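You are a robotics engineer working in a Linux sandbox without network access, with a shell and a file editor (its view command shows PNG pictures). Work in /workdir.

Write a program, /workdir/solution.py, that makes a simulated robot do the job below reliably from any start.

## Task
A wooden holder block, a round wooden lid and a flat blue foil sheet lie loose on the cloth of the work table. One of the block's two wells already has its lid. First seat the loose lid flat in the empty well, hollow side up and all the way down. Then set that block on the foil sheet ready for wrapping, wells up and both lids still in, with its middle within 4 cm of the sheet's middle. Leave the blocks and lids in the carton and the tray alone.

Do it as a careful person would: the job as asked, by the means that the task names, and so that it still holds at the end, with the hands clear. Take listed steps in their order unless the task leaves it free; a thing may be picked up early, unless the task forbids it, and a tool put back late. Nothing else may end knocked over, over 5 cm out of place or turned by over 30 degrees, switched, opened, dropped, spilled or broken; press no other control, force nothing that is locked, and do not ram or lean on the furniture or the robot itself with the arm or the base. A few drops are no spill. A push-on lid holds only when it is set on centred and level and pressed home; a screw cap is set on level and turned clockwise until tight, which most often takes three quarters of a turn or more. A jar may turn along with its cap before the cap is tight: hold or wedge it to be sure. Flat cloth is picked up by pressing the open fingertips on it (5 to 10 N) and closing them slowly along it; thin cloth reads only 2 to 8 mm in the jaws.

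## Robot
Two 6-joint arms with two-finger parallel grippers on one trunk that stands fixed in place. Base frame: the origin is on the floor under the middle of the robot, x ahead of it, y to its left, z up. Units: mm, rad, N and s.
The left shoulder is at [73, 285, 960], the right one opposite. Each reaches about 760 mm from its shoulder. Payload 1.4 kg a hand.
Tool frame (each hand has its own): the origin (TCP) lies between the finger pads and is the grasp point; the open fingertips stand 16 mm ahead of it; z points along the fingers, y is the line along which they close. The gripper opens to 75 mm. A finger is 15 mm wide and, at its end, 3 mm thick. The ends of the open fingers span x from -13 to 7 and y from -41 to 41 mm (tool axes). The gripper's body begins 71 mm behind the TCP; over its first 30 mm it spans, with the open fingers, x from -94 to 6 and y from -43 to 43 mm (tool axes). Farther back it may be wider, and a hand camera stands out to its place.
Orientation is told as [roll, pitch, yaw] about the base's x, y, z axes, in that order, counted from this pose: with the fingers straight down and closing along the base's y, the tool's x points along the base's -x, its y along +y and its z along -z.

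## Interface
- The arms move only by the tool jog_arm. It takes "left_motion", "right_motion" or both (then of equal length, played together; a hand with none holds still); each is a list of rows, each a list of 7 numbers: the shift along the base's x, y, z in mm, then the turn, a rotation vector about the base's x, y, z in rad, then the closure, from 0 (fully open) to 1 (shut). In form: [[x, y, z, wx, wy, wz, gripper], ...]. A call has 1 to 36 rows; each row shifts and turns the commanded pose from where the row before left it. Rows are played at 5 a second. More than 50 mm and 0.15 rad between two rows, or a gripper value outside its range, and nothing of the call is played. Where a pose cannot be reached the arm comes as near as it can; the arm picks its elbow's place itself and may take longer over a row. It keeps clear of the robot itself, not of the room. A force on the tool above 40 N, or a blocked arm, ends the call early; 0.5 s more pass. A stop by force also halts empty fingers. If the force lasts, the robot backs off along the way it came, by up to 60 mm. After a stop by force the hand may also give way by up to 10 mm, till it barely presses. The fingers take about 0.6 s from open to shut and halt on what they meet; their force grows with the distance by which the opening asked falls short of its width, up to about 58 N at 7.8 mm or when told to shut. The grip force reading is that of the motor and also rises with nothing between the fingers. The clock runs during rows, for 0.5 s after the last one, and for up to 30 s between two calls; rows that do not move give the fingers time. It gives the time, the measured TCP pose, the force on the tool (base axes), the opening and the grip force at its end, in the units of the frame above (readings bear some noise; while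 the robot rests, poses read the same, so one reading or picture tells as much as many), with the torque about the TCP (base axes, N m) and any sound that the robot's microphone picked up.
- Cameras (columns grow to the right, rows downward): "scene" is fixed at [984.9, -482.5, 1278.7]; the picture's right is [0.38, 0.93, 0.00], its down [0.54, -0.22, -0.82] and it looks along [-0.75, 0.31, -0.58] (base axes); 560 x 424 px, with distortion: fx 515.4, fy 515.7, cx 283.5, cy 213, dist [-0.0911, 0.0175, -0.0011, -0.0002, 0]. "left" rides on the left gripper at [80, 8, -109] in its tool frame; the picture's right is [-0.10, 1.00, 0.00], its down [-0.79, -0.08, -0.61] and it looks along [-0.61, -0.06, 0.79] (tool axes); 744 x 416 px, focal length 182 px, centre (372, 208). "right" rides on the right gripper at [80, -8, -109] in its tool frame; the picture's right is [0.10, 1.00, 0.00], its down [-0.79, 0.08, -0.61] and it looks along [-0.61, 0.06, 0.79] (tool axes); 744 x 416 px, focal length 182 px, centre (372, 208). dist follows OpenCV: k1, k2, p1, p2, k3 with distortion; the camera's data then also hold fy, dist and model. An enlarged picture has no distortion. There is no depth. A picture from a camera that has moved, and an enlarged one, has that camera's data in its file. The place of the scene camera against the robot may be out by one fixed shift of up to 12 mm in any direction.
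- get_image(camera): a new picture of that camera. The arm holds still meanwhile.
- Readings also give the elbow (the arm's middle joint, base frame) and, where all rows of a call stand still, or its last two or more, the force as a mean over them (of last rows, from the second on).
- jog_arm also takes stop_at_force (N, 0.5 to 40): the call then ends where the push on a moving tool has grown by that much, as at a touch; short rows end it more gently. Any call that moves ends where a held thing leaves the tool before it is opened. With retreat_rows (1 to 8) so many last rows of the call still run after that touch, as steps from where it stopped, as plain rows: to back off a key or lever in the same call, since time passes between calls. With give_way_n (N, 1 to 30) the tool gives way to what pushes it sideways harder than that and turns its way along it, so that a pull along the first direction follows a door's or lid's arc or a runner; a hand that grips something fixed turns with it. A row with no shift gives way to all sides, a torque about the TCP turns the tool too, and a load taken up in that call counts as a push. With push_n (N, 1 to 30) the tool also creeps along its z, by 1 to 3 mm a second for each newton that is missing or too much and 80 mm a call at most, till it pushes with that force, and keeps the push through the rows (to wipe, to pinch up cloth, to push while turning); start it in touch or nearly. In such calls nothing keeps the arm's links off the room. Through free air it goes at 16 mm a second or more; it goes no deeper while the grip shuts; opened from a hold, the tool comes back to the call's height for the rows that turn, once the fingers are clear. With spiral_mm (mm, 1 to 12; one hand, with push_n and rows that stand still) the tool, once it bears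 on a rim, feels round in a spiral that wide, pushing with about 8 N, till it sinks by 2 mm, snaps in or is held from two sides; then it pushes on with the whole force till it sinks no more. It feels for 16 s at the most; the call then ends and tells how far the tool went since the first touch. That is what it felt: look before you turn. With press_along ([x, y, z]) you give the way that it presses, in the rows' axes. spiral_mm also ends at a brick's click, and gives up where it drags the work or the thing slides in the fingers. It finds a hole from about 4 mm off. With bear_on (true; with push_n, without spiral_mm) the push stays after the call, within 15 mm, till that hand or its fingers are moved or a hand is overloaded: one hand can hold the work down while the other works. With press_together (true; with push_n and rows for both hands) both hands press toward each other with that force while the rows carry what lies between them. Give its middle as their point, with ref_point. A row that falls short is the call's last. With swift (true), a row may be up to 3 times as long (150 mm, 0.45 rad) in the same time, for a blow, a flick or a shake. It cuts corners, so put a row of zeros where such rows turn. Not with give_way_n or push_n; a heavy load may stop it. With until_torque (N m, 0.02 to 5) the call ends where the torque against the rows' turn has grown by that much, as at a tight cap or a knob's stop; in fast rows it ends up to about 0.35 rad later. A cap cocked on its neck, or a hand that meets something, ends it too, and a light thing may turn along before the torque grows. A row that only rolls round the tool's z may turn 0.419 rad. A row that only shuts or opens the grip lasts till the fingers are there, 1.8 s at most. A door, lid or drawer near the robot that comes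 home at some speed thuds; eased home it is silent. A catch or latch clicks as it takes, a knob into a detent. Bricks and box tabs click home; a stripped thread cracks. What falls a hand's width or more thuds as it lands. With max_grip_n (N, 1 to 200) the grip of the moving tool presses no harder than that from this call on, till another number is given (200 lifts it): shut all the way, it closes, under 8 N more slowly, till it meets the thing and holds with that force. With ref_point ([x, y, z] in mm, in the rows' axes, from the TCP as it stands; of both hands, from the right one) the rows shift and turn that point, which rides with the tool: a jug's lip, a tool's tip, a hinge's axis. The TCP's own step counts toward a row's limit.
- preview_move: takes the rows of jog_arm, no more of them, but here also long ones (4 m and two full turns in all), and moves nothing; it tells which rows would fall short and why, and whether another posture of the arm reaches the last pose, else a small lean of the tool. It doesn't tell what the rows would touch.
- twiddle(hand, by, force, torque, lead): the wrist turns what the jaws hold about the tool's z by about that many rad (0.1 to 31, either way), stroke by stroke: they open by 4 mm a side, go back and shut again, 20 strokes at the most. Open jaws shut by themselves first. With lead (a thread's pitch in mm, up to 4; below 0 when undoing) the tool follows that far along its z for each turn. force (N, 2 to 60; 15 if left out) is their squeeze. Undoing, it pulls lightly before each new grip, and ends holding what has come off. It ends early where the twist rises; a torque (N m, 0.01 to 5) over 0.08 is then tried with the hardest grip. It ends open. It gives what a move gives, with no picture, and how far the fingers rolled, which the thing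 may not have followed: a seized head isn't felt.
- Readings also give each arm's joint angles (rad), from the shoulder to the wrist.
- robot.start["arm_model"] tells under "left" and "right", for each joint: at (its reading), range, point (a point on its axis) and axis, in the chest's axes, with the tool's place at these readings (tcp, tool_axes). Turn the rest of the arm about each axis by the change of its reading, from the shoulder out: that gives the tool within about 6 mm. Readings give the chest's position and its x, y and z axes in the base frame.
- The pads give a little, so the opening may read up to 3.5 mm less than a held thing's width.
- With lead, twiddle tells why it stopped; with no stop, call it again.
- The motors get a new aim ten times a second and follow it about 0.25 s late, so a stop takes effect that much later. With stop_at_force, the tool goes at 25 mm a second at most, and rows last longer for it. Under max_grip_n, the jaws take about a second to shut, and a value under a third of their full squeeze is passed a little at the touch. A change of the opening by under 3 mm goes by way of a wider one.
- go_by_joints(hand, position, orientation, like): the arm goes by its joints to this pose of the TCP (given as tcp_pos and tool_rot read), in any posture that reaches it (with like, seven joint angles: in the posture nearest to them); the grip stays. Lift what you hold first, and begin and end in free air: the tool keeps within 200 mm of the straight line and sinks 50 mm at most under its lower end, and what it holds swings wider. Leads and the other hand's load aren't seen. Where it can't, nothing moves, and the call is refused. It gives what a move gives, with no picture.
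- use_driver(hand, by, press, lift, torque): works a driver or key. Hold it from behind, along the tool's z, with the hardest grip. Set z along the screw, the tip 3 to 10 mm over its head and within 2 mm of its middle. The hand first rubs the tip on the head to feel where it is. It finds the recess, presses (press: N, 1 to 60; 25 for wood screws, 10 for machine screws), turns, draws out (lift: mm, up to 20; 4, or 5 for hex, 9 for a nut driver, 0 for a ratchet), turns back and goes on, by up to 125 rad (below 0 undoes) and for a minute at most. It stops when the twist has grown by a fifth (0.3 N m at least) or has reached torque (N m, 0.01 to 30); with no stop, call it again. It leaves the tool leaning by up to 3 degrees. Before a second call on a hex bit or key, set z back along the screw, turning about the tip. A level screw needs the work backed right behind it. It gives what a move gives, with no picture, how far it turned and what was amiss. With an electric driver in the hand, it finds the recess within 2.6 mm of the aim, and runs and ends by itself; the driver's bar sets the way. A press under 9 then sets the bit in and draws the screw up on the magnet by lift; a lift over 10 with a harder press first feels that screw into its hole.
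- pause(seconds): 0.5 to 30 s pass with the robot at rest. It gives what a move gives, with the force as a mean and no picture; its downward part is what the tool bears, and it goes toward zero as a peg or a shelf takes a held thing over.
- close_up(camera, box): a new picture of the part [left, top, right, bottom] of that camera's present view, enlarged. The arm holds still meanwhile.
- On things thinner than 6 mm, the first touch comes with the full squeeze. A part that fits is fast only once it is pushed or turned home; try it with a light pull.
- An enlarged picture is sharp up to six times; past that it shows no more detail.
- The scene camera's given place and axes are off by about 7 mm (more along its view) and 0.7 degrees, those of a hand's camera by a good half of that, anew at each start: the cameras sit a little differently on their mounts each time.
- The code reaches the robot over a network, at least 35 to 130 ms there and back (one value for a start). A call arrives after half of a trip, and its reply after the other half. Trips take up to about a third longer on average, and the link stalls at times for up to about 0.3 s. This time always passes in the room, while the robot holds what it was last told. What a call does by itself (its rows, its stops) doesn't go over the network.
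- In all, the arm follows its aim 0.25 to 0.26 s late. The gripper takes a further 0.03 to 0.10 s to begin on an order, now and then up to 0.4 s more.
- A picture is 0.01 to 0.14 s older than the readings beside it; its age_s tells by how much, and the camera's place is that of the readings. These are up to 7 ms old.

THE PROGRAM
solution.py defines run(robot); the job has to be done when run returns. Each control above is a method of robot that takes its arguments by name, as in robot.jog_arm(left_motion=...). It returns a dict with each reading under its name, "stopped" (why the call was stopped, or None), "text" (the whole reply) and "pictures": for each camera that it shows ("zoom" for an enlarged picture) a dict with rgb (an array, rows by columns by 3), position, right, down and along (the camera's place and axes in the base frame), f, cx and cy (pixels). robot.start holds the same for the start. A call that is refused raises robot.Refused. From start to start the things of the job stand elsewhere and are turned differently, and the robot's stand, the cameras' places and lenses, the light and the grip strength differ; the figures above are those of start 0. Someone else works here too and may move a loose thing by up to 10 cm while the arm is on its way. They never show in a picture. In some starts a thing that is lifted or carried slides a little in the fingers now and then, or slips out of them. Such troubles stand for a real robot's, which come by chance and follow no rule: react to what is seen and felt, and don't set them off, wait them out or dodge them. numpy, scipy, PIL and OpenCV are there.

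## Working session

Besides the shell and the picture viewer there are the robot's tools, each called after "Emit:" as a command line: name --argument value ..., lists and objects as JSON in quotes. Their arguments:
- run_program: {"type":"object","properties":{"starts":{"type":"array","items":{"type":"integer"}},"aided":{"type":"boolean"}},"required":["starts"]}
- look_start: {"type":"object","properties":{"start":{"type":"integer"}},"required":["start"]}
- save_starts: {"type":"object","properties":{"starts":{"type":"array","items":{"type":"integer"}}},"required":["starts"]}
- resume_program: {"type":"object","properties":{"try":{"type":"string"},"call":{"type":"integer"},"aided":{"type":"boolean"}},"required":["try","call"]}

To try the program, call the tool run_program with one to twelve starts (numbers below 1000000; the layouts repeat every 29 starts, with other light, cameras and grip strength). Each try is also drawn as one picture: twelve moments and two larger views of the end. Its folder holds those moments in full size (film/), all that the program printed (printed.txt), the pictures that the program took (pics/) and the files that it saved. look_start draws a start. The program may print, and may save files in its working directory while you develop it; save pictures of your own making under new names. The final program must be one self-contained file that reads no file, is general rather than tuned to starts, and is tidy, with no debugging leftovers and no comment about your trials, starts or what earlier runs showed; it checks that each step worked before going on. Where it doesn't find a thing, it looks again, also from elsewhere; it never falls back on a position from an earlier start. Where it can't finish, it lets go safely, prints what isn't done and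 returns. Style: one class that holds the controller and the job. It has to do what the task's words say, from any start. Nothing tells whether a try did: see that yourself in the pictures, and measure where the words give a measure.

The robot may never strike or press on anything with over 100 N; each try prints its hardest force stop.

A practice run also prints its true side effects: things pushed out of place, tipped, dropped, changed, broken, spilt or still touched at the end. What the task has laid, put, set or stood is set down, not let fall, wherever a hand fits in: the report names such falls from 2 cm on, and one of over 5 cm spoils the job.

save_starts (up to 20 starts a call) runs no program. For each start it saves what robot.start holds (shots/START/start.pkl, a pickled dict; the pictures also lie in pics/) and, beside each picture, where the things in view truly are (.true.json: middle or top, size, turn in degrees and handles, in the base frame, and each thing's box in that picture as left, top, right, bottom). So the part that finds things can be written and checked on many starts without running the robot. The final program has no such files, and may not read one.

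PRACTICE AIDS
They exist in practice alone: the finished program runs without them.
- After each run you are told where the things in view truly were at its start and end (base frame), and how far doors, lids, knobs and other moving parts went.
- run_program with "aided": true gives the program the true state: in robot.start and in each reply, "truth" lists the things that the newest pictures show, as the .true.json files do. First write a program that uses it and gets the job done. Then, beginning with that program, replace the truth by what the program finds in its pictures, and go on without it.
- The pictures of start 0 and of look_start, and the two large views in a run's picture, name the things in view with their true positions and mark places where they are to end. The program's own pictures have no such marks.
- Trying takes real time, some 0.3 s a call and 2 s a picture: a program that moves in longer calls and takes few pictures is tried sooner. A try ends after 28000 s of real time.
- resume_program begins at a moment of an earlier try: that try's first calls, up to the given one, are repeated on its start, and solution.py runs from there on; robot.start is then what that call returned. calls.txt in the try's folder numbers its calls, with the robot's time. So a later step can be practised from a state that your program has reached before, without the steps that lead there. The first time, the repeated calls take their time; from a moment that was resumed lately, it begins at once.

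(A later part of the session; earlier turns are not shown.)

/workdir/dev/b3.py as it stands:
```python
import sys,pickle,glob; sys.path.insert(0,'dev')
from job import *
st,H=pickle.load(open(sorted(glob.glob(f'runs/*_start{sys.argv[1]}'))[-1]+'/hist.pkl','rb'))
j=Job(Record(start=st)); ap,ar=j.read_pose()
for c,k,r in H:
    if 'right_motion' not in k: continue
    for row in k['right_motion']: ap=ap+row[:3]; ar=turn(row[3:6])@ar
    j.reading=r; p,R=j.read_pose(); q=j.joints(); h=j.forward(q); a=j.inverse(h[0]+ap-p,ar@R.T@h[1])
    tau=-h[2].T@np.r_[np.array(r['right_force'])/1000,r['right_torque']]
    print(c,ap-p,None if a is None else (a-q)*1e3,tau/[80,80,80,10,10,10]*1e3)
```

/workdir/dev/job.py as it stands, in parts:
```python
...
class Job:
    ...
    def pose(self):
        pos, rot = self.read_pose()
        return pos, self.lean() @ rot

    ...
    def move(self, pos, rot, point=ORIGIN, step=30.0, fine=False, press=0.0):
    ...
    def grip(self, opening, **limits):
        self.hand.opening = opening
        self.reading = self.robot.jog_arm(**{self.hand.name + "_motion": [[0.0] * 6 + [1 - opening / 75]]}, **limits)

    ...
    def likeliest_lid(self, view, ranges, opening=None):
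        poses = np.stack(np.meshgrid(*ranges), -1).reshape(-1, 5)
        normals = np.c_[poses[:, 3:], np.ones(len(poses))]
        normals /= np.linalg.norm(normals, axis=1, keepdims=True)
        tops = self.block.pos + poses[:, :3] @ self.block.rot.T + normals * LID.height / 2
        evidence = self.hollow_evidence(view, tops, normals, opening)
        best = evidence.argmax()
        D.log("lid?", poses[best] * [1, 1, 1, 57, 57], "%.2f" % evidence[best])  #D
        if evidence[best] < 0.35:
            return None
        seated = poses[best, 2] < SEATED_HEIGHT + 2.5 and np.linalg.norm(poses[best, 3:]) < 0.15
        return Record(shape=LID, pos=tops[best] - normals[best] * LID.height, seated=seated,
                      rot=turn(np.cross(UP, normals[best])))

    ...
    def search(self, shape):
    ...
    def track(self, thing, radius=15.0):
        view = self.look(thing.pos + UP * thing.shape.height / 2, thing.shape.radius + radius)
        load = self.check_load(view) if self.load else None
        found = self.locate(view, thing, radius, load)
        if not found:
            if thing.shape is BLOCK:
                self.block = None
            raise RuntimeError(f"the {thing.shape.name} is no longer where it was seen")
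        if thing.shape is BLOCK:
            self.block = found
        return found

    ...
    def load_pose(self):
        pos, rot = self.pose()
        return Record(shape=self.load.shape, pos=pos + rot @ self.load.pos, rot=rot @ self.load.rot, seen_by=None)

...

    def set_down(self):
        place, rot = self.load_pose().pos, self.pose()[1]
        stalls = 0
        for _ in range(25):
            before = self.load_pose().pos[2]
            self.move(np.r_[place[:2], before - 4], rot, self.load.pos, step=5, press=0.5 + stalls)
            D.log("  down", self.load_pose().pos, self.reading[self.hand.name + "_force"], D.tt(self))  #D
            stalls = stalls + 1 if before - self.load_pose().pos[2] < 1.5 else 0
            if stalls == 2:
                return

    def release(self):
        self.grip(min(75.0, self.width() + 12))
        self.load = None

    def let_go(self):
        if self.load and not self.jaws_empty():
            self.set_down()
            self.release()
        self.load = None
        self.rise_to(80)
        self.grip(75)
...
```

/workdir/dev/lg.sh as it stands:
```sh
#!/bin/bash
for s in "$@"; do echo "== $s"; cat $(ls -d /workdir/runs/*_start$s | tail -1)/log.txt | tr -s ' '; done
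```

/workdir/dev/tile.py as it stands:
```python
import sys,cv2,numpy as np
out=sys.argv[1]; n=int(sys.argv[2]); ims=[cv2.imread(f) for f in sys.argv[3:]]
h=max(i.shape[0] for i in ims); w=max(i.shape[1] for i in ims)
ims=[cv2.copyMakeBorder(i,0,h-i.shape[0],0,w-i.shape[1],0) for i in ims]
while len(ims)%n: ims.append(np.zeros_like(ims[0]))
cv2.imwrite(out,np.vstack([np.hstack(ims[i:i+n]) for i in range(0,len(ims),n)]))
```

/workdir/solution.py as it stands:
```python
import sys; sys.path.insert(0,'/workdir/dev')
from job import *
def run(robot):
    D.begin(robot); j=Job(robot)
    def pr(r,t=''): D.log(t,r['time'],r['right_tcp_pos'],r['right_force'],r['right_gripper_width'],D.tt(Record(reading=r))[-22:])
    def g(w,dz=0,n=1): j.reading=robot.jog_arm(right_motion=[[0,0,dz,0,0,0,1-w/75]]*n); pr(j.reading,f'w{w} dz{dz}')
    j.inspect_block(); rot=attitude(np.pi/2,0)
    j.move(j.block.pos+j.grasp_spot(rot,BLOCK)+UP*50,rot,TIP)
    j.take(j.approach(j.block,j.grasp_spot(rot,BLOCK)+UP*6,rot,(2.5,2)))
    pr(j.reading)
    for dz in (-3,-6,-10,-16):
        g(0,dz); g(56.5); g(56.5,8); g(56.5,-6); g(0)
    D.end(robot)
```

```bash
cd /workdir && dev/lg.sh 25; python3 dev/b3.py 25 | tr -s ' '
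```

```text
== 25
c1 search block scene [ 568. -252. 720.] 0.93
c2 found [ 566.4 -255.7 723.3] 1.00
tips [7.4 1.6 9.1] [3.4 3.8] 0.72
c7 block [ 565.8 -248.6 724.3] [ 0.1 -0. ] 0.91 seen [ 566.4 -255.7 723.3] lid[609, -82, 725]t0 ock[565, -250, 736]t0
c7 lid? [21.1 -0.4 35.5 17.1 5.7] 0.35
c7 lid? [-21.9 0.4 20.5 0. 0. ] 0.81
c9 miss [ -0.9 2.4 -46. ] 0.99
c11 miss [ 2.2 0.6 -13.5] 0.99
c13 miss [ 1.4 0.6 -1.1] 0.98
c15 load [-6.5 0.2 32.4] [ 0.2 -0.2] 0.93 44.5
c15 14.9 [564.7, -252.9, 755.3] [6.7, 0.6, 1.4] 44.5 ock[564, -250, 737]t0
c16 w0 dz-3 15.9 [564.6, -253.1, 754.8] [2.2, -0.3, 1.8] 44.5 ock[564, -250, 737]t0
c17 w56.5 dz0 17.0 [564.2, -253.0, 754.5] [-6.1, -1.3, 1.2] 56.6 ock[564, -250, 736]t0
c18 w56.5 dz8 17.9 [562.1, -253.5, 755.0] [-10.2, -1.7, 0.4] 56.6 ock[564, -250, 736]t0
c19 w56.5 dz-6 18.8 [564.8, -252.9, 755.6] [-5.0, -1.4, 0.6] 56.6 ock[564, -250, 736]t0
c20 w0 dz0 20.0 [564.8, -252.5, 754.7] [0.3, -0.5, 0.1] 44.5 ock[565, -250, 737]t0
c21 w0 dz-6 20.8 [564.8, -252.7, 754.2] [-5.5, -1.1, 2.5] 44.5 ock[565, -250, 737]t0
c22 w56.5 dz0 21.9 [564.6, -252.8, 752.7] [-6.2, -1.6, 2.6] 56.5 ock[565, -250, 736]t0
c23 w56.5 dz8 22.7 [564.6, -254.5, 754.2] [0.6, 0.2, -1.6] 56.5 ock[565, -250, 736]t0
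c24 w56.5 dz-6 23.6 [567.5, -252.9, 753.3] [-7.6, -2.5, 1.7] 56.5 ock[565, -250, 736]t0
c25 w0 dz0 24.8 [566.9, -253.8, 753.0] [-8.8, -1.9, 2.7] 44.7 ock[567, -250, 737]t0
c26 w0 dz-10 25.6 [567.3, -253.8, 752.6] [-1.6, 0.5, 3.8] 44.5 ock[567, -250, 737]t0
c27 w56.5 dz0 27.4 [566.8, -253.9, 753.7] [0.3, 1.1, 0.2] 56.6 ock[566, -250, 736]t0
c28 w56.5 dz8 28.3 [565.9, -252.3, 750.5] [-1.2, -0.3, -0.4] 56.6 ock[566, -250, 736]t0
c29 w56.5 dz-6 29.1 [567.6, -252.8, 746.7] [-3.0, -0.5, 1.8] 56.6 ock[566, -250, 736]t0
c30 w0 dz0 30.4 [567.8, -252.8, 746.3] [-2.5, -1.8, 1.6] 44.7 ock[567, -250, 737]t0
c31 w0 dz-16 31.2 [567.6, -253.2, 745.1] [-1.3, -0.4, 7.0] 44.7 ock[568, -250, 737]t0
c32 w56.5 dz0 32.7 [567.5, -253.4, 746.8] [-5.8, -0.4, 1.1] 56.6 ock[566, -250, 736]t0
c33 w56.5 dz8 33.6 [568.1, -252.7, 738.6] [-9.5, -2.3, 3.5] 56.6 ock[566, -250, 736]t0
c34 w56.5 dz-6 34.5 [568.4, -252.4, 738.3] [-1.4, -0.3, 4.0] 56.6 ock[566, -250, 736]t0
c35 w0 dz0 35.9 [567.6, -253.6, 738.1] [3.6, 0.9, 3.2] 44.5 ock[567, -250, 737]t0
3 [-1.2 0.5 -6.4] [ 1.8 14.1 -1.6 -1.4 0.5 -5.4] [ 0.3 -16.5 -28.2 -160.5 0.7 -2.4]
5 [-2.2 -0.6 -4.1] [-1. 5.4 5.1 -0.4 -0.1 2. ] [ 3.5 7.4 14.7 88.4 -11.6 2.3]
8 [-0.7 2. -4.4] [ 5.6 14.2 -9.1 4.6 4.1 -3.2] [ 9.1 -8.9 -19.5 -138.7 -14.9 -26.7]
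10 [-1.9 1.3 -8.2] [ 5.2 23.5 -11.6 2.9 6.2 6.9] [-3.2 6.8 6.5 26.6 12.6 5.4]
12 [ 1.2 1.6 -4.4] [ 5.2 15.4 -11.1 -4.4 7.6 5.9] [ 4.6 -9.1 -23.3 -165.3 -3.6 -29.3]
14 [-0. 1.8 -3.3] [ 4.3 14.4 -14.9 6.5 2.3 3.2] [ 0. 24.4 29.8 152.3 -6.2 30.3]
16 [ 0.1 2. -5.8] [ 4.8 16.5 -8.6 -3.9 2.5 1.7] [ 3.1 15.4 13. 44.4 -11. 10.7]
17 [ 0.5 1.9 -5.5] [ 4.2 15.4 -7.5 -5.9 1.9 1.2] [ 4.3 -9.2 -21.6 -152.4 -0.2 -24. ]
18 [2.6 2.4 2. ] [ 4.3 3.5 -15. 5.2 1.3 1.4] [ 4.6 -23.5 -39.5 -244.6 2.6 -43.9]
19 [-0.1 1.8 -4.6] [ 3.8 13.2 -7.2 -2.2 0.6 2.9] [ 5.8 -9.5 -18.6 -123. -7.2 -21.1]
20 [-0.1 1.4 -3.7] [ 2.9 13.2 -11.2 3.7 0.1 -0.1] [3.1 1.5 1.5 7.8 0.3 2.7]
21 [-0.1 1.6 -9.2] [ 3.3 22.9 -7.5 -9.7 0.1 0.3] [ 2.8 0.3 -15.1 -136.5 0.2 -17.3]
22 [ 0.1 1.7 -7.7] [ 3.8 19.7 -7.1 -8.7 1.5 1.8] [ 6.7 -1.8 -18.6 -160.1 -16.3 -28.8]
23 [ 0.1 3.4 -1.2] [ 7.2 9.4 -13.7 8.2 1.6 3.2] [-0.5 -8.6 -2.9 10.1 15.2 -1.2]
24 [-2.8 1.8 -6.3] [ 4.7 15.4 -5.1 4.6 0.5 0.6] [ 11.5 -10.3 -26.6 -190.7 -29.2 -33.7]
25 [-2.2 2.7 -6. ] [ 6.4 16.6 -8.5 4.9 1.1 3.3] [ 6.8 -7.8 -28.6 -222. -15.3 -37.1]
26 [ -2.6 2.7 -15.6] [ 6.5 32.7 -0.6 -19.1 1. 3.5] [ -4.1 16.6 3.2 -53.6 6.9 -6.6]
27 [ -2.1 2.8 -16.7] [ 6.7 34.9 -0.2 -23.7 1.4 3.6] [-6.9 2.5 2.6 12.1 17.5 2.3]
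28 [-1.2 1.2 -5.5] [ 2.8 12.4 -2.2 -3.5 0. 1.9] [ 0.9 -6.2 -6.7 -33.9 0.9 -3.4]
29 [-2.9 1.7 -7.7] [ 4.8 13.5 4.9 -7.4 1.4 2.7] [ 1.3 2.2 -7.4 -76.8 -9. -11.5]
30 [-3.1 1.7 -7.3] [ 4.7 13.9 2.2 -3.2 0.9 1.7] [ 9.2 2. -6.6 -67.9 -15.8 -5.4]
31 [ -2.9 2.1 -22.1] [ 5.5 44.7 2.4 -34.1 0.9 2.4] [ 1.4 35.8 12.9 -52.5 -13.1 -1.9]
32 [ -2.8 2.3 -23.8] [ 5.9 45.9 7.4 -42.4 1.2 0.9] [ -1.2 -8.6 -19.8 -136.9 3.9 -22.1]
33 [-3.4 1.6 -7.6] [ 4.4 19.3 -7.7 6.3 0. 1.3] [ 9.5 -5.6 -29.2 -230.9 -23.3 -44.9]
34 [ -3.7 1.3 -13.3] [ 3.9 29.3 -3.8 -7.6 -0.1 0.8] [ 0.8 19. 5.1 -41.5 -8.4 -3.6]
35 [ -2.9 2.5 -13.1] [ 6.1 30.6 -7.1 -8.6 0.6 3.1] [-3.1 27.2 22.4 71. -1. 12.3]
```

```bash
cd /workdir && cat > dev/ed.py <<'E'
import re
def put(code,path='/workdir/dev/job.py',after=None):
    """replace methods by name (or insert after the method `after`)"""
    s=open(path).read()
    pat=r'(?:    @staticmethod\n)?    def %s\(.*?(?=\n\n    (?:def|@|#)|\n\n\ndef |\Z)'
    for m in re.finditer(pat%r'(\w+)',code.strip('\n'),re.S):
        name=m.group(1); old=re.search(pat%name,s,re.S)
        if old: s=s[:old.start()]+m.group(0)+s[old.end():]
        else:
            old=re.search(pat%after,s,re.S); s=s[:old.end()]+'\n\n'+m.group(0)+s[old.end():]
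        after=name
    open(path,'w').write(s)
def rep(a,b,path='/workdir/dev/job.py'):
    s=open(path).read(); assert s.count(a)>=1,a; open(path,'w').write(s.replace(a,b))
def drop(name,path='/workdir/dev/job.py'):
    s=open(path).read()
    old=re.search(r'(?:    @staticmethod\n)?    def %s\(.*?(?=\n\n    (?:def|@|#)|\n\n\ndef |\Z)'%name,s,re.S)
    open(path,'w').write(s[:old.start()]+s[old.end()+2:])
E
PYTHONPATH=dev python3 - <<'E'
from ed import *
put('''
    def set_down(self):
        place, rot = self.load_pose().pos, self.pose()[1]
        stalls = 0
        for _ in range(25):
            z = self.load_pose().pos[2]
            drop = np.clip(0.5 * (z - self.table_z), 3, 8)
            self.move(np.r_[place[:2], z - drop], rot, self.load.pos, step=4, press=0.3 + stalls)
            D.log("  down", self.load_pose().pos, self.reading[self.hand.name + "_force"], D.tt(self))  #D
            stalls = stalls + 1 if z - self.load_pose().pos[2] < 1.2 else 0
            if stalls > (z > self.table_z + 7):
                return

    def release(self):
        self.move(*self.pose(), fine=True)
        width = self.width()
        for gap in (2, 6, 11):
            self.grip(min(75.0, width + gap))
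            D.log("  open", self.reading["time"], self.pose()[0], D.tt(self))  #D
        self.load = None
''')
rep('evidence[best] < 0.35','evidence[best] < 0.5')
rep('''            self.block = found
''','''            self.block, self.table_z = found, found.pos[2]
''')
E
cp dev/job.py solution.py
```

```text
(no output)
```

Emit:
run_program --starts '[1,25,0,2,6,7]' --aided true

```text
start 1: the program ran to its end; ended at 35 s after 56 calls; force stops 0; side effects: none; picture: runs/016_start1/film.png
truly, at the start (base frame, mm): round wooden lid middle [444.0, -108.0, 725.0], turned 3.0 degrees; block top [515.0, -229.0, 735.0], turned -90.0 degrees; wooden holder block middle [515.0, -250.0, 736.0], turned -90.0 degrees; foil wrapping sheet middle [465.0, -440.0, 721.0], its own corners [[380.0, -355.0, 720.0], [391.0, -531.0, 722.0], [549.0, -525.0, 720.0], [540.0, -346.0, 720.0]], 100% lying open; long unfinished wooden box middle [695.0, 450.0, 749.0], turned -90.0 degrees; round wooden lid middle [515.0, -272.0, 740.0], turned -90.0 degrees; wooden holder block middle [685.0, 225.0, 741.0], turned -82.0 degrees; foil wrapping sheet middle [460.0, 700.0, 721.0], its own corners [[388.0, 795.0, 721.0], [374.0, 616.0, 720.0], [534.0, 605.0, 720.0], [545.0, 783.0, 721.0]], 100% lying open; square unfinished wooden box middle [778.0, 408.0, 806.0], turned -90.0 degrees; low unfinished wooden box middle [774.0, 508.0, 806.0], turned -90.0 degrees; wooden holder block middle [783.0, 311.0, 741.0], turned -178.0 degrees; wooden holder block middle [774.0, 265.0, 741.0], turned -179.0 degrees
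truly, at the end (base frame, mm): round wooden lid middle [444.0, -108.0, 725.0], turned 3.0 degrees; block top [515.0, -229.0, 735.0], turned -90.0 degrees; wooden holder block middle [515.0, -250.0, 736.0], turned -90.0 degrees; foil wrapping sheet middle [465.0, -440.0, 721.0], its own corners [[380.0, -355.0, 720.0], [391.0, -531.0, 722.0], [549.0, -525.0, 720.0], [540.0, -346.0, 720.0]], 100% lying open; round wooden lid middle [515.0, -272.0, 740.0], turned -90.0 degrees; tape strip middle [636.0, -535.0, 786.0], turned -91.0 degrees
truly, parts that move: tape roll turns from 0 (shut) to 360 (open) degrees: 0 at the start, 0 to 0 on the way, 0 at the end
Setback: the block is no longer where it was seen|Setback: the block is no longer where it was seen|Setback: the block is no longer where it was seen|Setback: the block is no longer where it was seen|Setback: the block is no longer where it was seen|Setback: the block is no longer where it was seen|Setback: the block is no longer where it was seen|Setback: the block is no longer where it was seen|Setback: the block is no longer where it was seen|Setback: the block is no longer where it was seen|NOT DONE calls 56 t 34.5

start 25: the program ran to its end; ended at 97 s after 94 calls; force stops 0; side effects: none; picture: runs/016_start25/film.png
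truly, at the start (base frame, mm): round wooden lid middle [609.0, -82.0, 725.0], turned -91.0 degrees; block top [565.0, -229.0, 735.0], turned -90.0 degrees; wooden holder block middle [565.0, -250.0, 736.0], turned -90.0 degrees; foil wrapping sheet middle [515.0, -440.0, 721.0], its own corners [[430.0, -355.0, 720.0], [441.0, -531.0, 722.0], [599.0, -525.0, 720.0], [590.0, -346.0, 720.0]], 100% lying open; round wooden lid middle [565.0, -272.0, 740.0], turned -90.0 degrees; foil wrapping sheet middle [510.0, 700.0, 721.0], its own corners [[438.0, 795.0, 721.0], [424.0, 616.0, 720.0], [584.0, 605.0, 720.0], [595.0, 783.0, 721.0]], 100% lying open; long unfinished wooden box middle [745.0, 450.0, 749.0], turned -90.0 degrees; square unfinished wooden box middle [828.0, 408.0, 806.0], turned -90.0 degrees
truly, at the end (base frame, mm): round wooden lid middle [520.0, -411.0, 741.0], turned -102.0 degrees; block top [520.0, -411.0, 735.0], turned -91.0 degrees; wooden holder block middle [519.0, -432.0, 737.0], turned -91.0 degrees; foil wrapping sheet middle [514.0, -440.0, 721.0], its own corners [[429.0, -356.0, 720.0], [440.0, -533.0, 721.0], [600.0, -525.0, 720.0], [588.0, -346.0, 720.0]], 100% lying open; round wooden lid middle [518.0, -454.0, 741.0], turned -91.0 degrees
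truly, parts that move: tape roll turns from 0 (shut) to 360 (open) degrees: 0 at the start, 0 to 0 on the way, 0 at the end; gift box lid turns from 0 (shut) to 100 (open) degrees: -0 at the start, -0 to -0 on the way, -0 at the end; near storage box clip turns from 0 (shut) to 70 (open) degrees: 0 at the start, 0 to 0 on the way, 0 at the end
Done calls 94 t 96.5

start 0: the program ran to its end; ended at 74 s after 77 calls; force stops 0; side effects: none; picture: runs/016_start0/film.png
truly, at the start (base frame, mm): round wooden lid middle [518.0, -120.0, 725.0], turned -68.0 degrees; block top [565.0, -229.0, 735.0], turned -90.0 degrees; wooden holder block middle [565.0, -250.0, 736.0], turned -90.0 degrees; foil wrapping sheet middle [515.0, -440.0, 721.0], its own corners [[430.0, -355.0, 720.0], [441.0, -531.0, 722.0], [599.0, -525.0, 720.0], [590.0, -346.0, 720.0]], 100% lying open; round wooden lid middle [565.0, -272.0, 740.0], turned -90.0 degrees
truly, at the end (base frame, mm): round wooden lid middle [520.0, -417.0, 741.0], turned -80.0 degrees; block top [520.0, -417.0, 735.0], turned -89.0 degrees; wooden holder block middle [521.0, -438.0, 737.0], turned -89.0 degrees; foil wrapping sheet middle [515.0, -440.0, 721.0], its own corners [[430.0, -355.0, 720.0], [440.0, -533.0, 721.0], [600.0, -526.0, 720.0], [590.0, -346.0, 720.0]], 100% lying open; round wooden lid middle [521.0, -460.0, 741.0], turned -89.0 degrees
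truly, parts that move: tape roll turns from 0 (shut) to 360 (open) degrees: 0 at the start, 0 to 0 on the way, 0 at the end; gift box lid turns from 0 (shut) to 100 (open) degrees: -0 at the start, -0 to -0 on the way, -0 at the end; near storage box clip turns from 0 (shut) to 70 (open) degrees: 0 at the start, 0 to 0 on the way, 0 at the end
Setback: the block is no longer where it was seen|Done calls 77 t 73.8

start 2: the program ran to its end; ended at 82 s after 81 calls; force stops 0; side effects: none; picture: runs/016_start2/film.png
truly, at the start (base frame, mm): round wooden lid middle [427.0, -228.0, 725.0], turned 175.0 degrees; block top [515.0, -229.0, 735.0], turned -90.0 degrees; wooden holder block middle [515.0, -250.0, 736.0], turned -90.0 degrees; foil wrapping sheet middle [465.0, -440.0, 721.0], its own corners [[380.0, -355.0, 720.0], [391.0, -531.0, 722.0], [549.0, -525.0, 720.0], [540.0, -346.0, 720.0]], 100% lying open; round wooden lid middle [515.0, -272.0, 740.0], turned -90.0 degrees; tape strip middle [636.0, -535.0, 786.0], turned -91.0 degrees; tape strip middle [636.0, -586.0, 786.0], turned -91.0 degrees; tape roll middle [710.0, -561.0, 782.0], turned to 0.0 degrees (shut 0.0, open 360.0)
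truly, at the end (base frame, mm): round wooden lid middle [466.0, -422.0, 741.0], turned 169.0 degrees; block top [466.0, -422.0, 735.0], turned -90.0 degrees; wooden holder block middle [466.0, -443.0, 737.0], turned -90.0 degrees; foil wrapping sheet middle [465.0, -440.0, 721.0], its own corners [[380.0, -355.0, 720.0], [391.0, -532.0, 721.0], [550.0, -525.0, 720.0], [540.0, -346.0, 720.0]], 100% lying open; round wooden lid middle [466.0, -465.0, 741.0], turned -90.0 degrees; tape strip middle [636.0, -535.0, 786.0], turned -91.0 degrees
truly, parts that move: tape roll turns from 0 (shut) to 360 (open) degrees: 0 at the start, 0 to 0 on the way, 0 at the end; gift box lid turns from 0 (shut) to 100 (open) degrees: -0 at the start, -0 to -0 on the way, -0 at the end; near storage box clip turns from 0 (shut) to 70 (open) degrees: 0 at the start, 0 to 0 on the way, 0 at the end
Done calls 81 t 81.7

start 6: the program ran to its end; ended at 79 s after 78 calls; force stops 0; side effects: none; picture: runs/016_start6/film.png
truly, at the start (base frame, mm): round wooden lid middle [525.0, -44.0, 725.0], turned -20.0 degrees; block top [565.0, -279.0, 735.0], turned -90.0 degrees; wooden holder block middle [565.0, -300.0, 736.0], turned -90.0 degrees; foil wrapping sheet middle [515.0, -490.0, 721.0], its own corners [[430.0, -405.0, 720.0], [441.0, -581.0, 722.0], [599.0, -575.0, 720.0], [590.0, -396.0, 720.0]], 100% lying open; foil wrapping sheet middle [510.0, 650.0, 721.0], its own corners [[438.0, 745.0, 721.0], [425.0, 566.0, 720.0], [584.0, 555.0, 720.0], [595.0, 733.0, 721.0]], 100% lying open; round wooden lid middle [565.0, -322.0, 740.0], turned -90.0 degrees; long unfinished wooden box middle [745.0, 400.0, 749.0], turned -90.0 degrees; wooden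 holder block middle [735.0, 175.0, 741.0], turned -82.0 degrees; square unfinished wooden box middle [828.0, 358.0, 806.0], turned -90.0 degrees; low unfinished wooden box middle [824.0, 458.0, 806.0], turned -90.0 degrees
truly, at the end (base frame, mm): round wooden lid middle [515.0, -471.0, 741.0], turned -48.0 degrees; block top [515.0, -471.0, 735.0], turned -90.0 degrees; wooden holder block middle [515.0, -493.0, 737.0], turned -90.0 degrees; foil wrapping sheet middle [516.0, -490.0, 721.0], its own corners [[430.0, -405.0, 720.0], [442.0, -582.0, 721.0], [601.0, -574.0, 720.0], [590.0, -396.0, 720.0]], 100% lying open; round wooden lid middle [515.0, -514.0, 741.0], turned -91.0 degrees
truly, parts that move: tape roll turns from 0 (shut) to 360 (open) degrees: 0 at the start, 0 to 0 on the way, 0 at the end; gift box lid turns from 0 (shut) to 100 (open) degrees: -0 at the start, -0 to -0 on the way, -0 at the end; near storage box clip turns from 0 (shut) to 70 (open) degrees: 0 at the start, 0 to 0 on the way, 0 at the end
Done calls 78 t 79.0

start 7: the program ran to its end; ended at 76 s after 79 calls; force stops 0; side effects: none; picture: runs/016_start7/film.png
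truly, at the start (base frame, mm): round wooden lid middle [384.0, -189.0, 725.0], turned 140.0 degrees; block top [465.0, -179.0, 735.0], turned -90.0 degrees; wooden holder block middle [465.0, -200.0, 736.0], turned -90.0 degrees; foil wrapping sheet middle [415.0, -390.0, 721.0], its own corners [[330.0, -305.0, 720.0], [341.0, -481.0, 722.0], [499.0, -475.0, 720.0], [490.0, -296.0, 720.0]], 100% lying open; round wooden lid middle [465.0, -222.0, 740.0], turned -90.0 degrees; tape strip middle [586.0, -485.0, 786.0], turned -91.0 degrees; tape strip middle [586.0, -536.0, 786.0], turned -91.0 degrees
truly, at the end (base frame, mm): round wooden lid middle [420.0, -367.0, 741.0], turned 139.0 degrees; block top [420.0, -366.0, 735.0], turned -91.0 degrees; wooden holder block middle [420.0, -388.0, 737.0], turned -91.0 degrees; foil wrapping sheet middle [415.0, -390.0, 721.0], its own corners [[331.0, -305.0, 720.0], [341.0, -482.0, 721.0], [500.0, -475.0, 720.0], [490.0, -296.0, 720.0]], 100% lying open; round wooden lid middle [420.0, -409.0, 741.0], turned -92.0 degrees; tape strip middle [586.0, -485.0, 786.0], turned -91.0 degrees; tape strip middle [586.0, -536.0, 786.0], turned -91.0 degrees; tape roll middle [660.0, -511.0, 782.0], turned to 0.0 degrees (shut 0.0, open 360.0)
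truly, parts that move: tape roll turns from 0 (shut) to 360 (open) degrees: 0 at the start, 0 to 0 on the way, 0 at the end; gift box lid turns from 0 (shut) to 100 (open) degrees: -0 at the start, -0 to -0 on the way, -0 at the end; near storage box clip turns from 0 (shut) to 70 (open) degrees: 0 at the start, 0 to 0 on the way, 0 at the end
Done calls 79 t 75.8
```

```bash
cd /workdir && dev/lg.sh 1 | head -6; dev/lg.sh 25 0 2 6 7 | grep -E "==|hook| in |lid\?|plan|tips|released|Setback"; python3 dev/tile.py dev/m.png 2 runs/016_start1/o006*.jpg runs/016_start1/o008*.jpg runs/016_start0/o006*.jpg runs/016_start0/o008*.jpg
```

```text
== 1
c3 search block scene [ 546. -256. 720.] 0.89
c4 found [ 529.5 -264. 706.3] 0.99
tips [6.1 1.6 8.5] [3.4 3.8] 0.31
Setback: the block is no longer where it was seen
c8 lid[444, -108, 725]t0 ock[515, -250, 736]t0
== 25
tips [7.5 1.6 9.1] [3.4 3.8] 0.59
c9 lid? [21.9 0.4 36.5 17.1 11.4] 0.34
c9 lid? [-21.9 0.4 20.5 0. 0. ] 0.84
c11 plan tilt 0.60 swing 0.00
c13 plan tilt 0.60 swing 0.00
c36 hook [-0.8 2. 3. ] lid[564, -227, 762]t8 ock[565, -250, 736]t0
c37 hook [ 2.1 -0.8 1.5] lid[567, -226, 760]t7 ock[565, -250, 736]t0
c38 hook [2.8 1.6 0.6] lid[568, -226, 760]t7 ock[566, -250, 737]t1
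c39 in [2.6 1.5 1. ] [1.2 0.1]
c48 hook [-0.4 1.3 5.3] lid[566, -228, 764]t8 ock[566, -250, 736]t0
c49 hook [ 1. -0.3 1.5] lid[567, -228, 760]t7 ock[566, -250, 736]t0
c50 hook [ 0.2 0.5 -4.8] lid[567, -228, 754]t8 ock[566, -250, 736]t0
c51 in [ 0. -0. -3.8] [-0. -0.]
c55 released lid[567, -228, 740]t0 ock[566, -250, 736]t0
c60 lid? [21.9 -0.4 19.5 0. 0. ] 0.75
c60 lid? [-21.9 0.4 20.5 0. 0. ] 0.86
c89 lid? [21.9 -0.4 19.5 0. 0. ] 0.92
c89 lid? [-21.1 0.4 19.5 0. 0. ] 0.84
== 0
tips [ 9.1 -1.2 15.2] [3.4 3.6] 0.12
c9 lid? [21.1 -0.4 36.5 22.8 5.7] 0.35
c9 lid? [-21.9 -0.4 19.5 0. 0. ] 0.90
c11 plan tilt 0.45 swing 0.00
c13 plan tilt 0.45 swing 0.00
c28 hook [-3.8 0.8 -0.2] lid[562, -228, 759]t8 ock[565, -250, 736]t0
c29 hook [ 0.8 0. -2.4] lid[566, -229, 756]t7 ock[565, -250, 736]t0
c30 hook [ 0.9 0.8 -5.7] lid[566, -229, 753]t8 ock[565, -250, 736]t0
c31 in [ 6.2 0. -10. ] [-0.3 0. ]
c35 released lid[565, -229, 740]t0 ock[565, -250, 736]t0
c40 lid? [21.1 -0.4 18.5 0. 0. ] 0.78
c40 lid? [-21.9 -0.4 19.5 0. 0. ] 0.83
Setback: the block is no longer where it was seen
c73 lid? [21.1 -0.4 19.5 0. 0. ] 0.95
c73 lid? [-21.9 -0.4 19.5 0. 0. ] 0.93
== 2
tips [ 9.4 0.3 15.8] [3.4 3.6] 0.53
c9 lid? [ 21.1 -0.4 35.5 -28.5 -34.2] 0.27
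c9 lid? [-21.9 -0.4 19.5 0. 0. ] 0.90
c11 plan tilt 0.25 swing -0.00
c13 plan tilt 0.25 swing 0.00
c32 hook [-3.3 -0.4 0.5] lid[513, -229, 759]t9 ock[515, -250, 736]t0
c33 hook [ 1.4 -0.2 -1.9] lid[517, -228, 757]t8 ock[515, -250, 736]t0
c34 hook [ 0.6 -0.1 -4.3] lid[516, -229, 754]t8 ock[516, -250, 736]t0
c35 in [-0.1 -0.3 -4.1] [-0.1 -0.3]
c39 released lid[516, -229, 740]t0 ock[516, -250, 736]t0
c44 lid? [21.1 -0.4 18.5 0. 0. ] 0.86
c44 lid? [-21.9 -0.4 19.5 0. 0. ] 0.91
c76 lid? [21.1 0.4 20.5 0. 0. ] 0.91
c76 lid? [-21.9 0.4 20.5 0. 0. ] 0.83
== 6
tips [12.4 -0.1 7.2] [3.7 4. ] 0.36
c9 lid? [21.1 -0.4 33.5 5.7 -5.7] 0.41
c9 lid? [-21.9 0.4 20.5 0. 0. ] 0.82
c11 plan tilt 0.45 swing 0.00
c13 plan tilt 0.45 swing 0.00
c32 hook [-3.2 1.4 -0.2] lid[562, -279, 758]t8 ock[565, -300, 736]t0
c33 hook [ 1. -0.7 -1.1] lid[566, -279, 757]t7 ock[565, -300, 736]t0
c34 hook [ 1.3 0.7 -3.7] lid[566, -279, 755]t7 ock[565, -300, 736]t0
c35 in [ 0.6 -0.3 -3.8] [0.2 0.1]
c39 released lid[567, -278, 740]t0 ock[566, -299, 736]t0
c44 lid? [21.1 -0.4 19.5 0. 5.7] 0.69
c44 lid? [-21.1 0.4 20.5 0. 0. ] 0.76
c74 lid? [21.1 -0.4 18.5 5.7 5.7] 0.83
c74 lid? [-21.9 -0.4 19.5 0. 5.7] 0.79
== 7
tips [ 3.5 -0.1 14.2] [3.2 3.6] 0.31
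c9 lid? [21.1 0.4 23.5 28.5 11.4] 0.35
c9 lid? [-21.9 -0.4 19.5 0. 0. ] 0.88
c11 plan tilt 0.20 swing 0.00
c13 plan tilt 0.20 swing 0.00
c32 hook [-1.6 0.1 0.1] lid[464, -179, 758]t9 ock[465, -200, 736]t0
c33 hook [ 1.1 -0.5 0.1] lid[467, -178, 758]t8 ock[465, -200, 736]t0
c34 hook [ 2.4 0.4 -4.7] lid[468, -178, 754]t8 ock[467, -199, 736]t0
c35 in [ 1. 0. -5.5] [-0. 0.2]
c39 released lid[467, -178, 740]t0 ock[467, -199, 736]t0
c44 lid? [21.1 -0.4 17.5 0. 5.7] 0.80
c44 lid? [-21.9 -0.4 19.5 0. 0. ] 0.88
c74 lid? [21.1 -0.4 18.5 0. 0. ] 0.89
c74 lid? [-21.9 -0.4 19.5 0. 0. ] 0.83
```

View /workdir/dev/m.png

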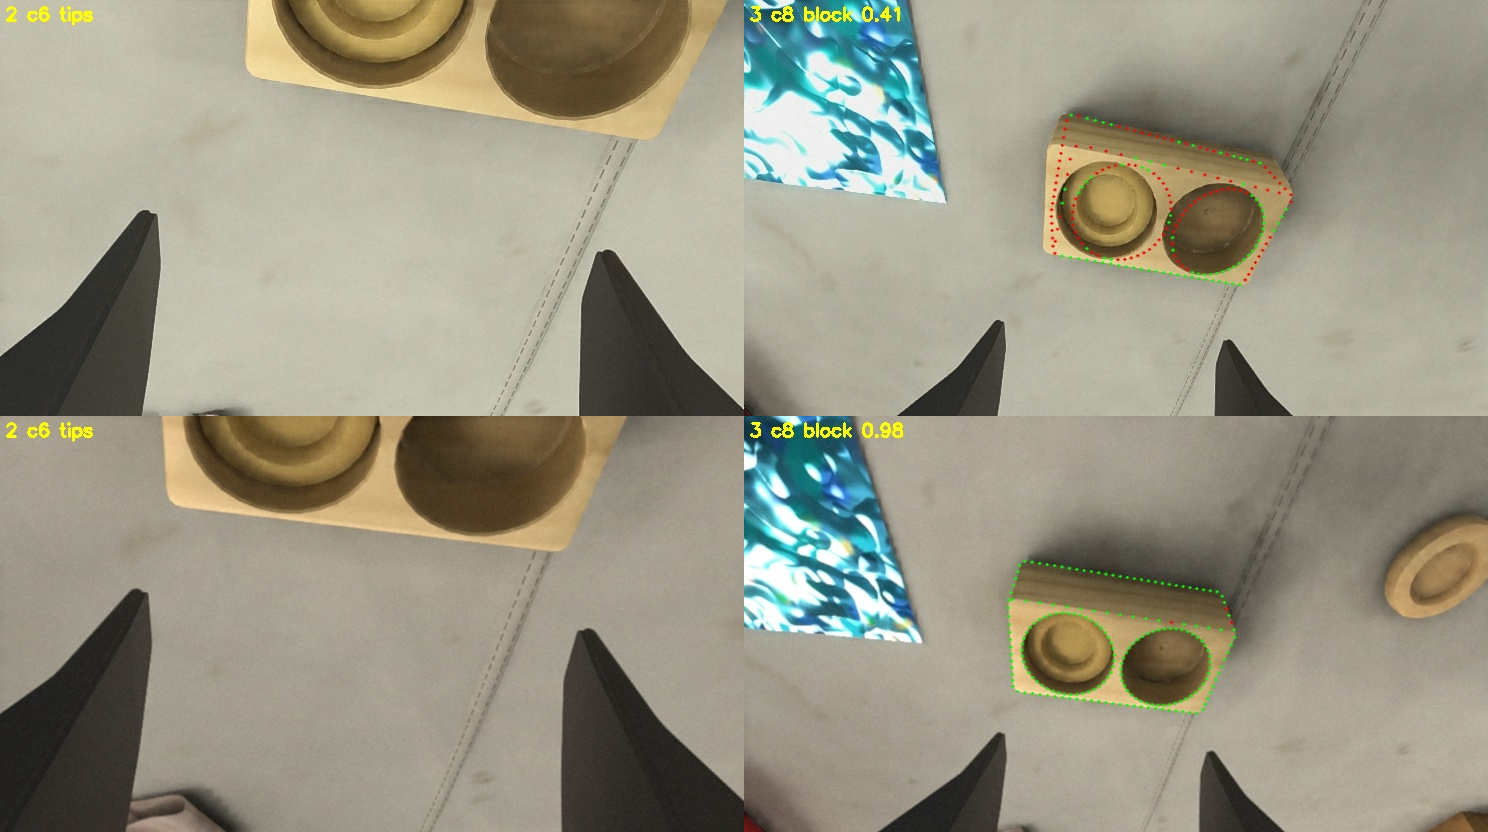

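```bash
cd /workdir && dev/lg.sh 25 | grep -E "miss|down|open" | cut -c1-90; dev/lg.sh 0 | sed -n '/c27/,$p' | grep -E "load|block|down|set" | cut -c1-120; python3 dev/tile.py dev/m.png 2 runs/016_start0/o031*.jpg runs/016_start0/o06[5-9]*.jpg
```

```text
c15 miss [ -5.5 4.4 -68.2] 0.99
c17 miss [ 3.8 -0.5 -16. ] 0.89
c19 miss [-0.8 -0.5 -3.7] 0.90
c21 miss [ 0.6 -0.5 0.6] 0.90
c27 miss [-2.8 -3.1 -2.6] 0.91
c29 miss [ 1.8 -1.6 1. ] 0.90
c31 miss [0.3 1.3 1.1] 0.89
c33 miss [-0.8 1.3 -0.5] 0.90
c35 miss [ 0.3 1.1 -0.2] 0.90
c41 miss [-4.6 -1.3 -1.6] 0.91
c43 miss [-2.9 -1.3 -1.2] 0.91
c45 miss [ 2.1 -1.3 -0.3] 0.89
c47 miss [ 1.1 -0.4 -0.4] 0.91
c53 open 48.1 [ 563.1 -225.7 778.5] lid[567, -228, 740]t0 ock[566, -250, 736]t0
c54 open 49.5 [ 563.1 -225.7 778.5] lid[567, -228, 740]t0 ock[566, -250, 736]t0
c55 open 50.5 [ 563.2 -226. 778.5] lid[567, -228, 740]t0 ock[566, -250, 736]t0
c63 miss [ -3. 1.6 -53.5] 0.99
c65 miss [ -0.6 0.1 -17.8] 0.99
c67 miss [ 1.3 0.1 -2.8] 0.96
c69 miss [-0.7 0.6 0.3] 0.98
c77 down [ 517.2 -435.8 730.8] [-1.7, 0.7, 1.1] lid[519, -410, 748]t0 ock[518, -432, 744]t
c78 down [ 517.9 -437.5 722.8] [-3.4, 0.9, 2.4] lid[520, -410, 741]t0 ock[519, -432, 737]t
c79 down [ 518.3 -435.8 721.9] [-6.2, 0.6, 4.5] lid[520, -410, 741]t0 ock[519, -432, 737]t
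c82 open 79.9 [ 518.4 -442.1 747.9] lid[520, -411, 741]t0 ock[519, -433, 737]t0
c83 open 81.2 [ 518.4 -442.1 747.9] lid[520, -411, 741]t0 ock[519, -433, 737]t0
c84 open 82.3 [ 518.4 -442.2 747.9] lid[520, -411, 741]t0 ock[519, -433, 737]t0
c27 load [ 4.4 -0.2 22.9] [8.4 1. ] 0.74 36.6
c31 load [-0.1 0.1 28.8] [9.2 1.7] 0.52 36.6
c40 block [ 567.4 -246.9 728. ] [ 0.1 -0.2] 0.95 seen [ 568.2 -245. 726.6] lid[565, -229, 740]t0 ock[565, -250, 736]t0
c49 load [-6. 0.3 28.1] [ 1.4 -1. ] 0.89 44.6
c51 load [-6. 0.3 28.1] [ 1.6 -0.6] None 44.0
c54 load [-6. 0.3 28.1] [0. 0.2] None 44.0
c55 down [ 522.4 -436.3 743.7] [-3.6, -0.3, 4.8] lid[520, -414, 741]t2 ock[520, -436, 737]t2
c56 down [ 523.5 -436.3 743.3] [-0.4, -0.2, 5.7] lid[521, -415, 741]t2 ock[521, -436, 737]t2
c57 down [ 523.6 -437.1 742.6] [1.5, 0.5, 7.8] lid[521, -415, 741]t1 ock[521, -437, 737]t1
c58 load [-6. 0.3 28.1] [-0.1 0.6] None 44.0
c62 set lid[520, -417, 741]t0 ock[521, -438, 737]t0
Setback: the block is no longer where it was seen
c69 search block scene [ 522. -434. 725.3] 0.92
c73 block [ 521.5 -441.2 726. ] [-0.2 0. ] 0.94 seen [ 523.3 -434.5 726.5] lid[520, -417, 741]t0 ock[521, -438, 737]t0
```

View /workdir/dev/m.png

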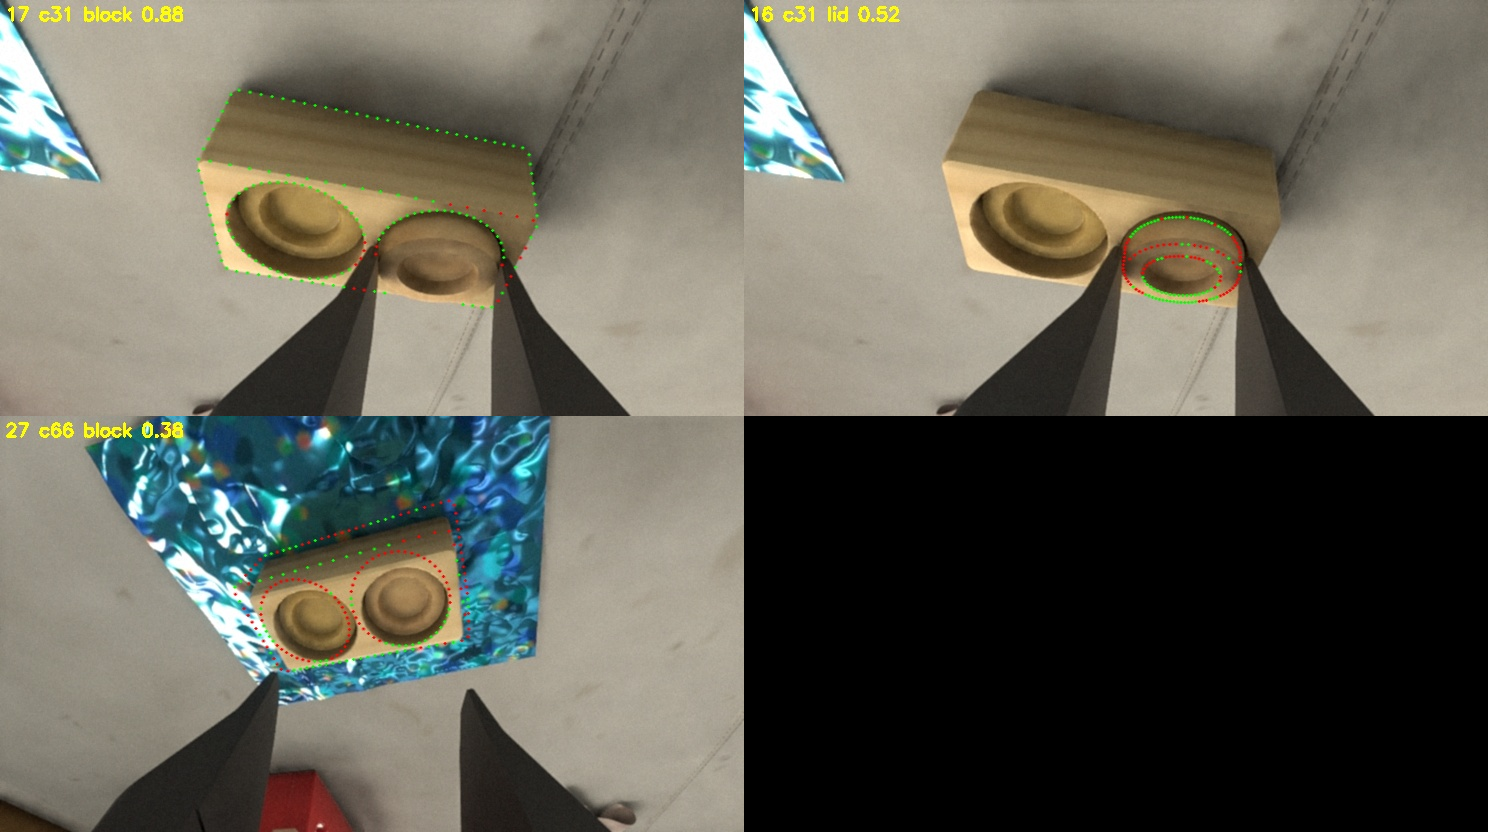

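```bash
cd /workdir && python3 dev/tile.py dev/m.png 2 runs/016_start0/o049*.jpg runs/016_start0/o051*.jpg runs/016_start0/o054*.jpg runs/016_start25/o035_lid.jpg; python3 - <<'E'
import pickle,sys
sys.path.insert(0,'dev'); import dbg as D
from types import SimpleNamespace as R
st,H=pickle.load(open('runs/016_start0/hist.pkl','rb'))
for c,k,r in H:
    if 47<=c<=55: print(c,r['right_tcp_pos'],r['right_gripper_width'],r['right_finger_force'],r['stopped'],D.tt(R(reading=r)))
E
```

```text
48 [569.3, -246.0, 753.7] 44.6 26.5 None lid[565, -229, 740]t0 ock[565, -250, 736]t0
50 [568.9, -246.0, 775.3] 44.0 28.8 None lid[565, -228, 742]t0 ock[565, -250, 738]t0
52 [522.7, -441.1, 777.2] 44.0 28.2 None lid[520, -413, 744]t2 ock[520, -435, 740]t2
55 [522.2, -441.4, 771.9] 44.0 28.3 None lid[520, -414, 741]t2 ock[520, -436, 737]t2
```

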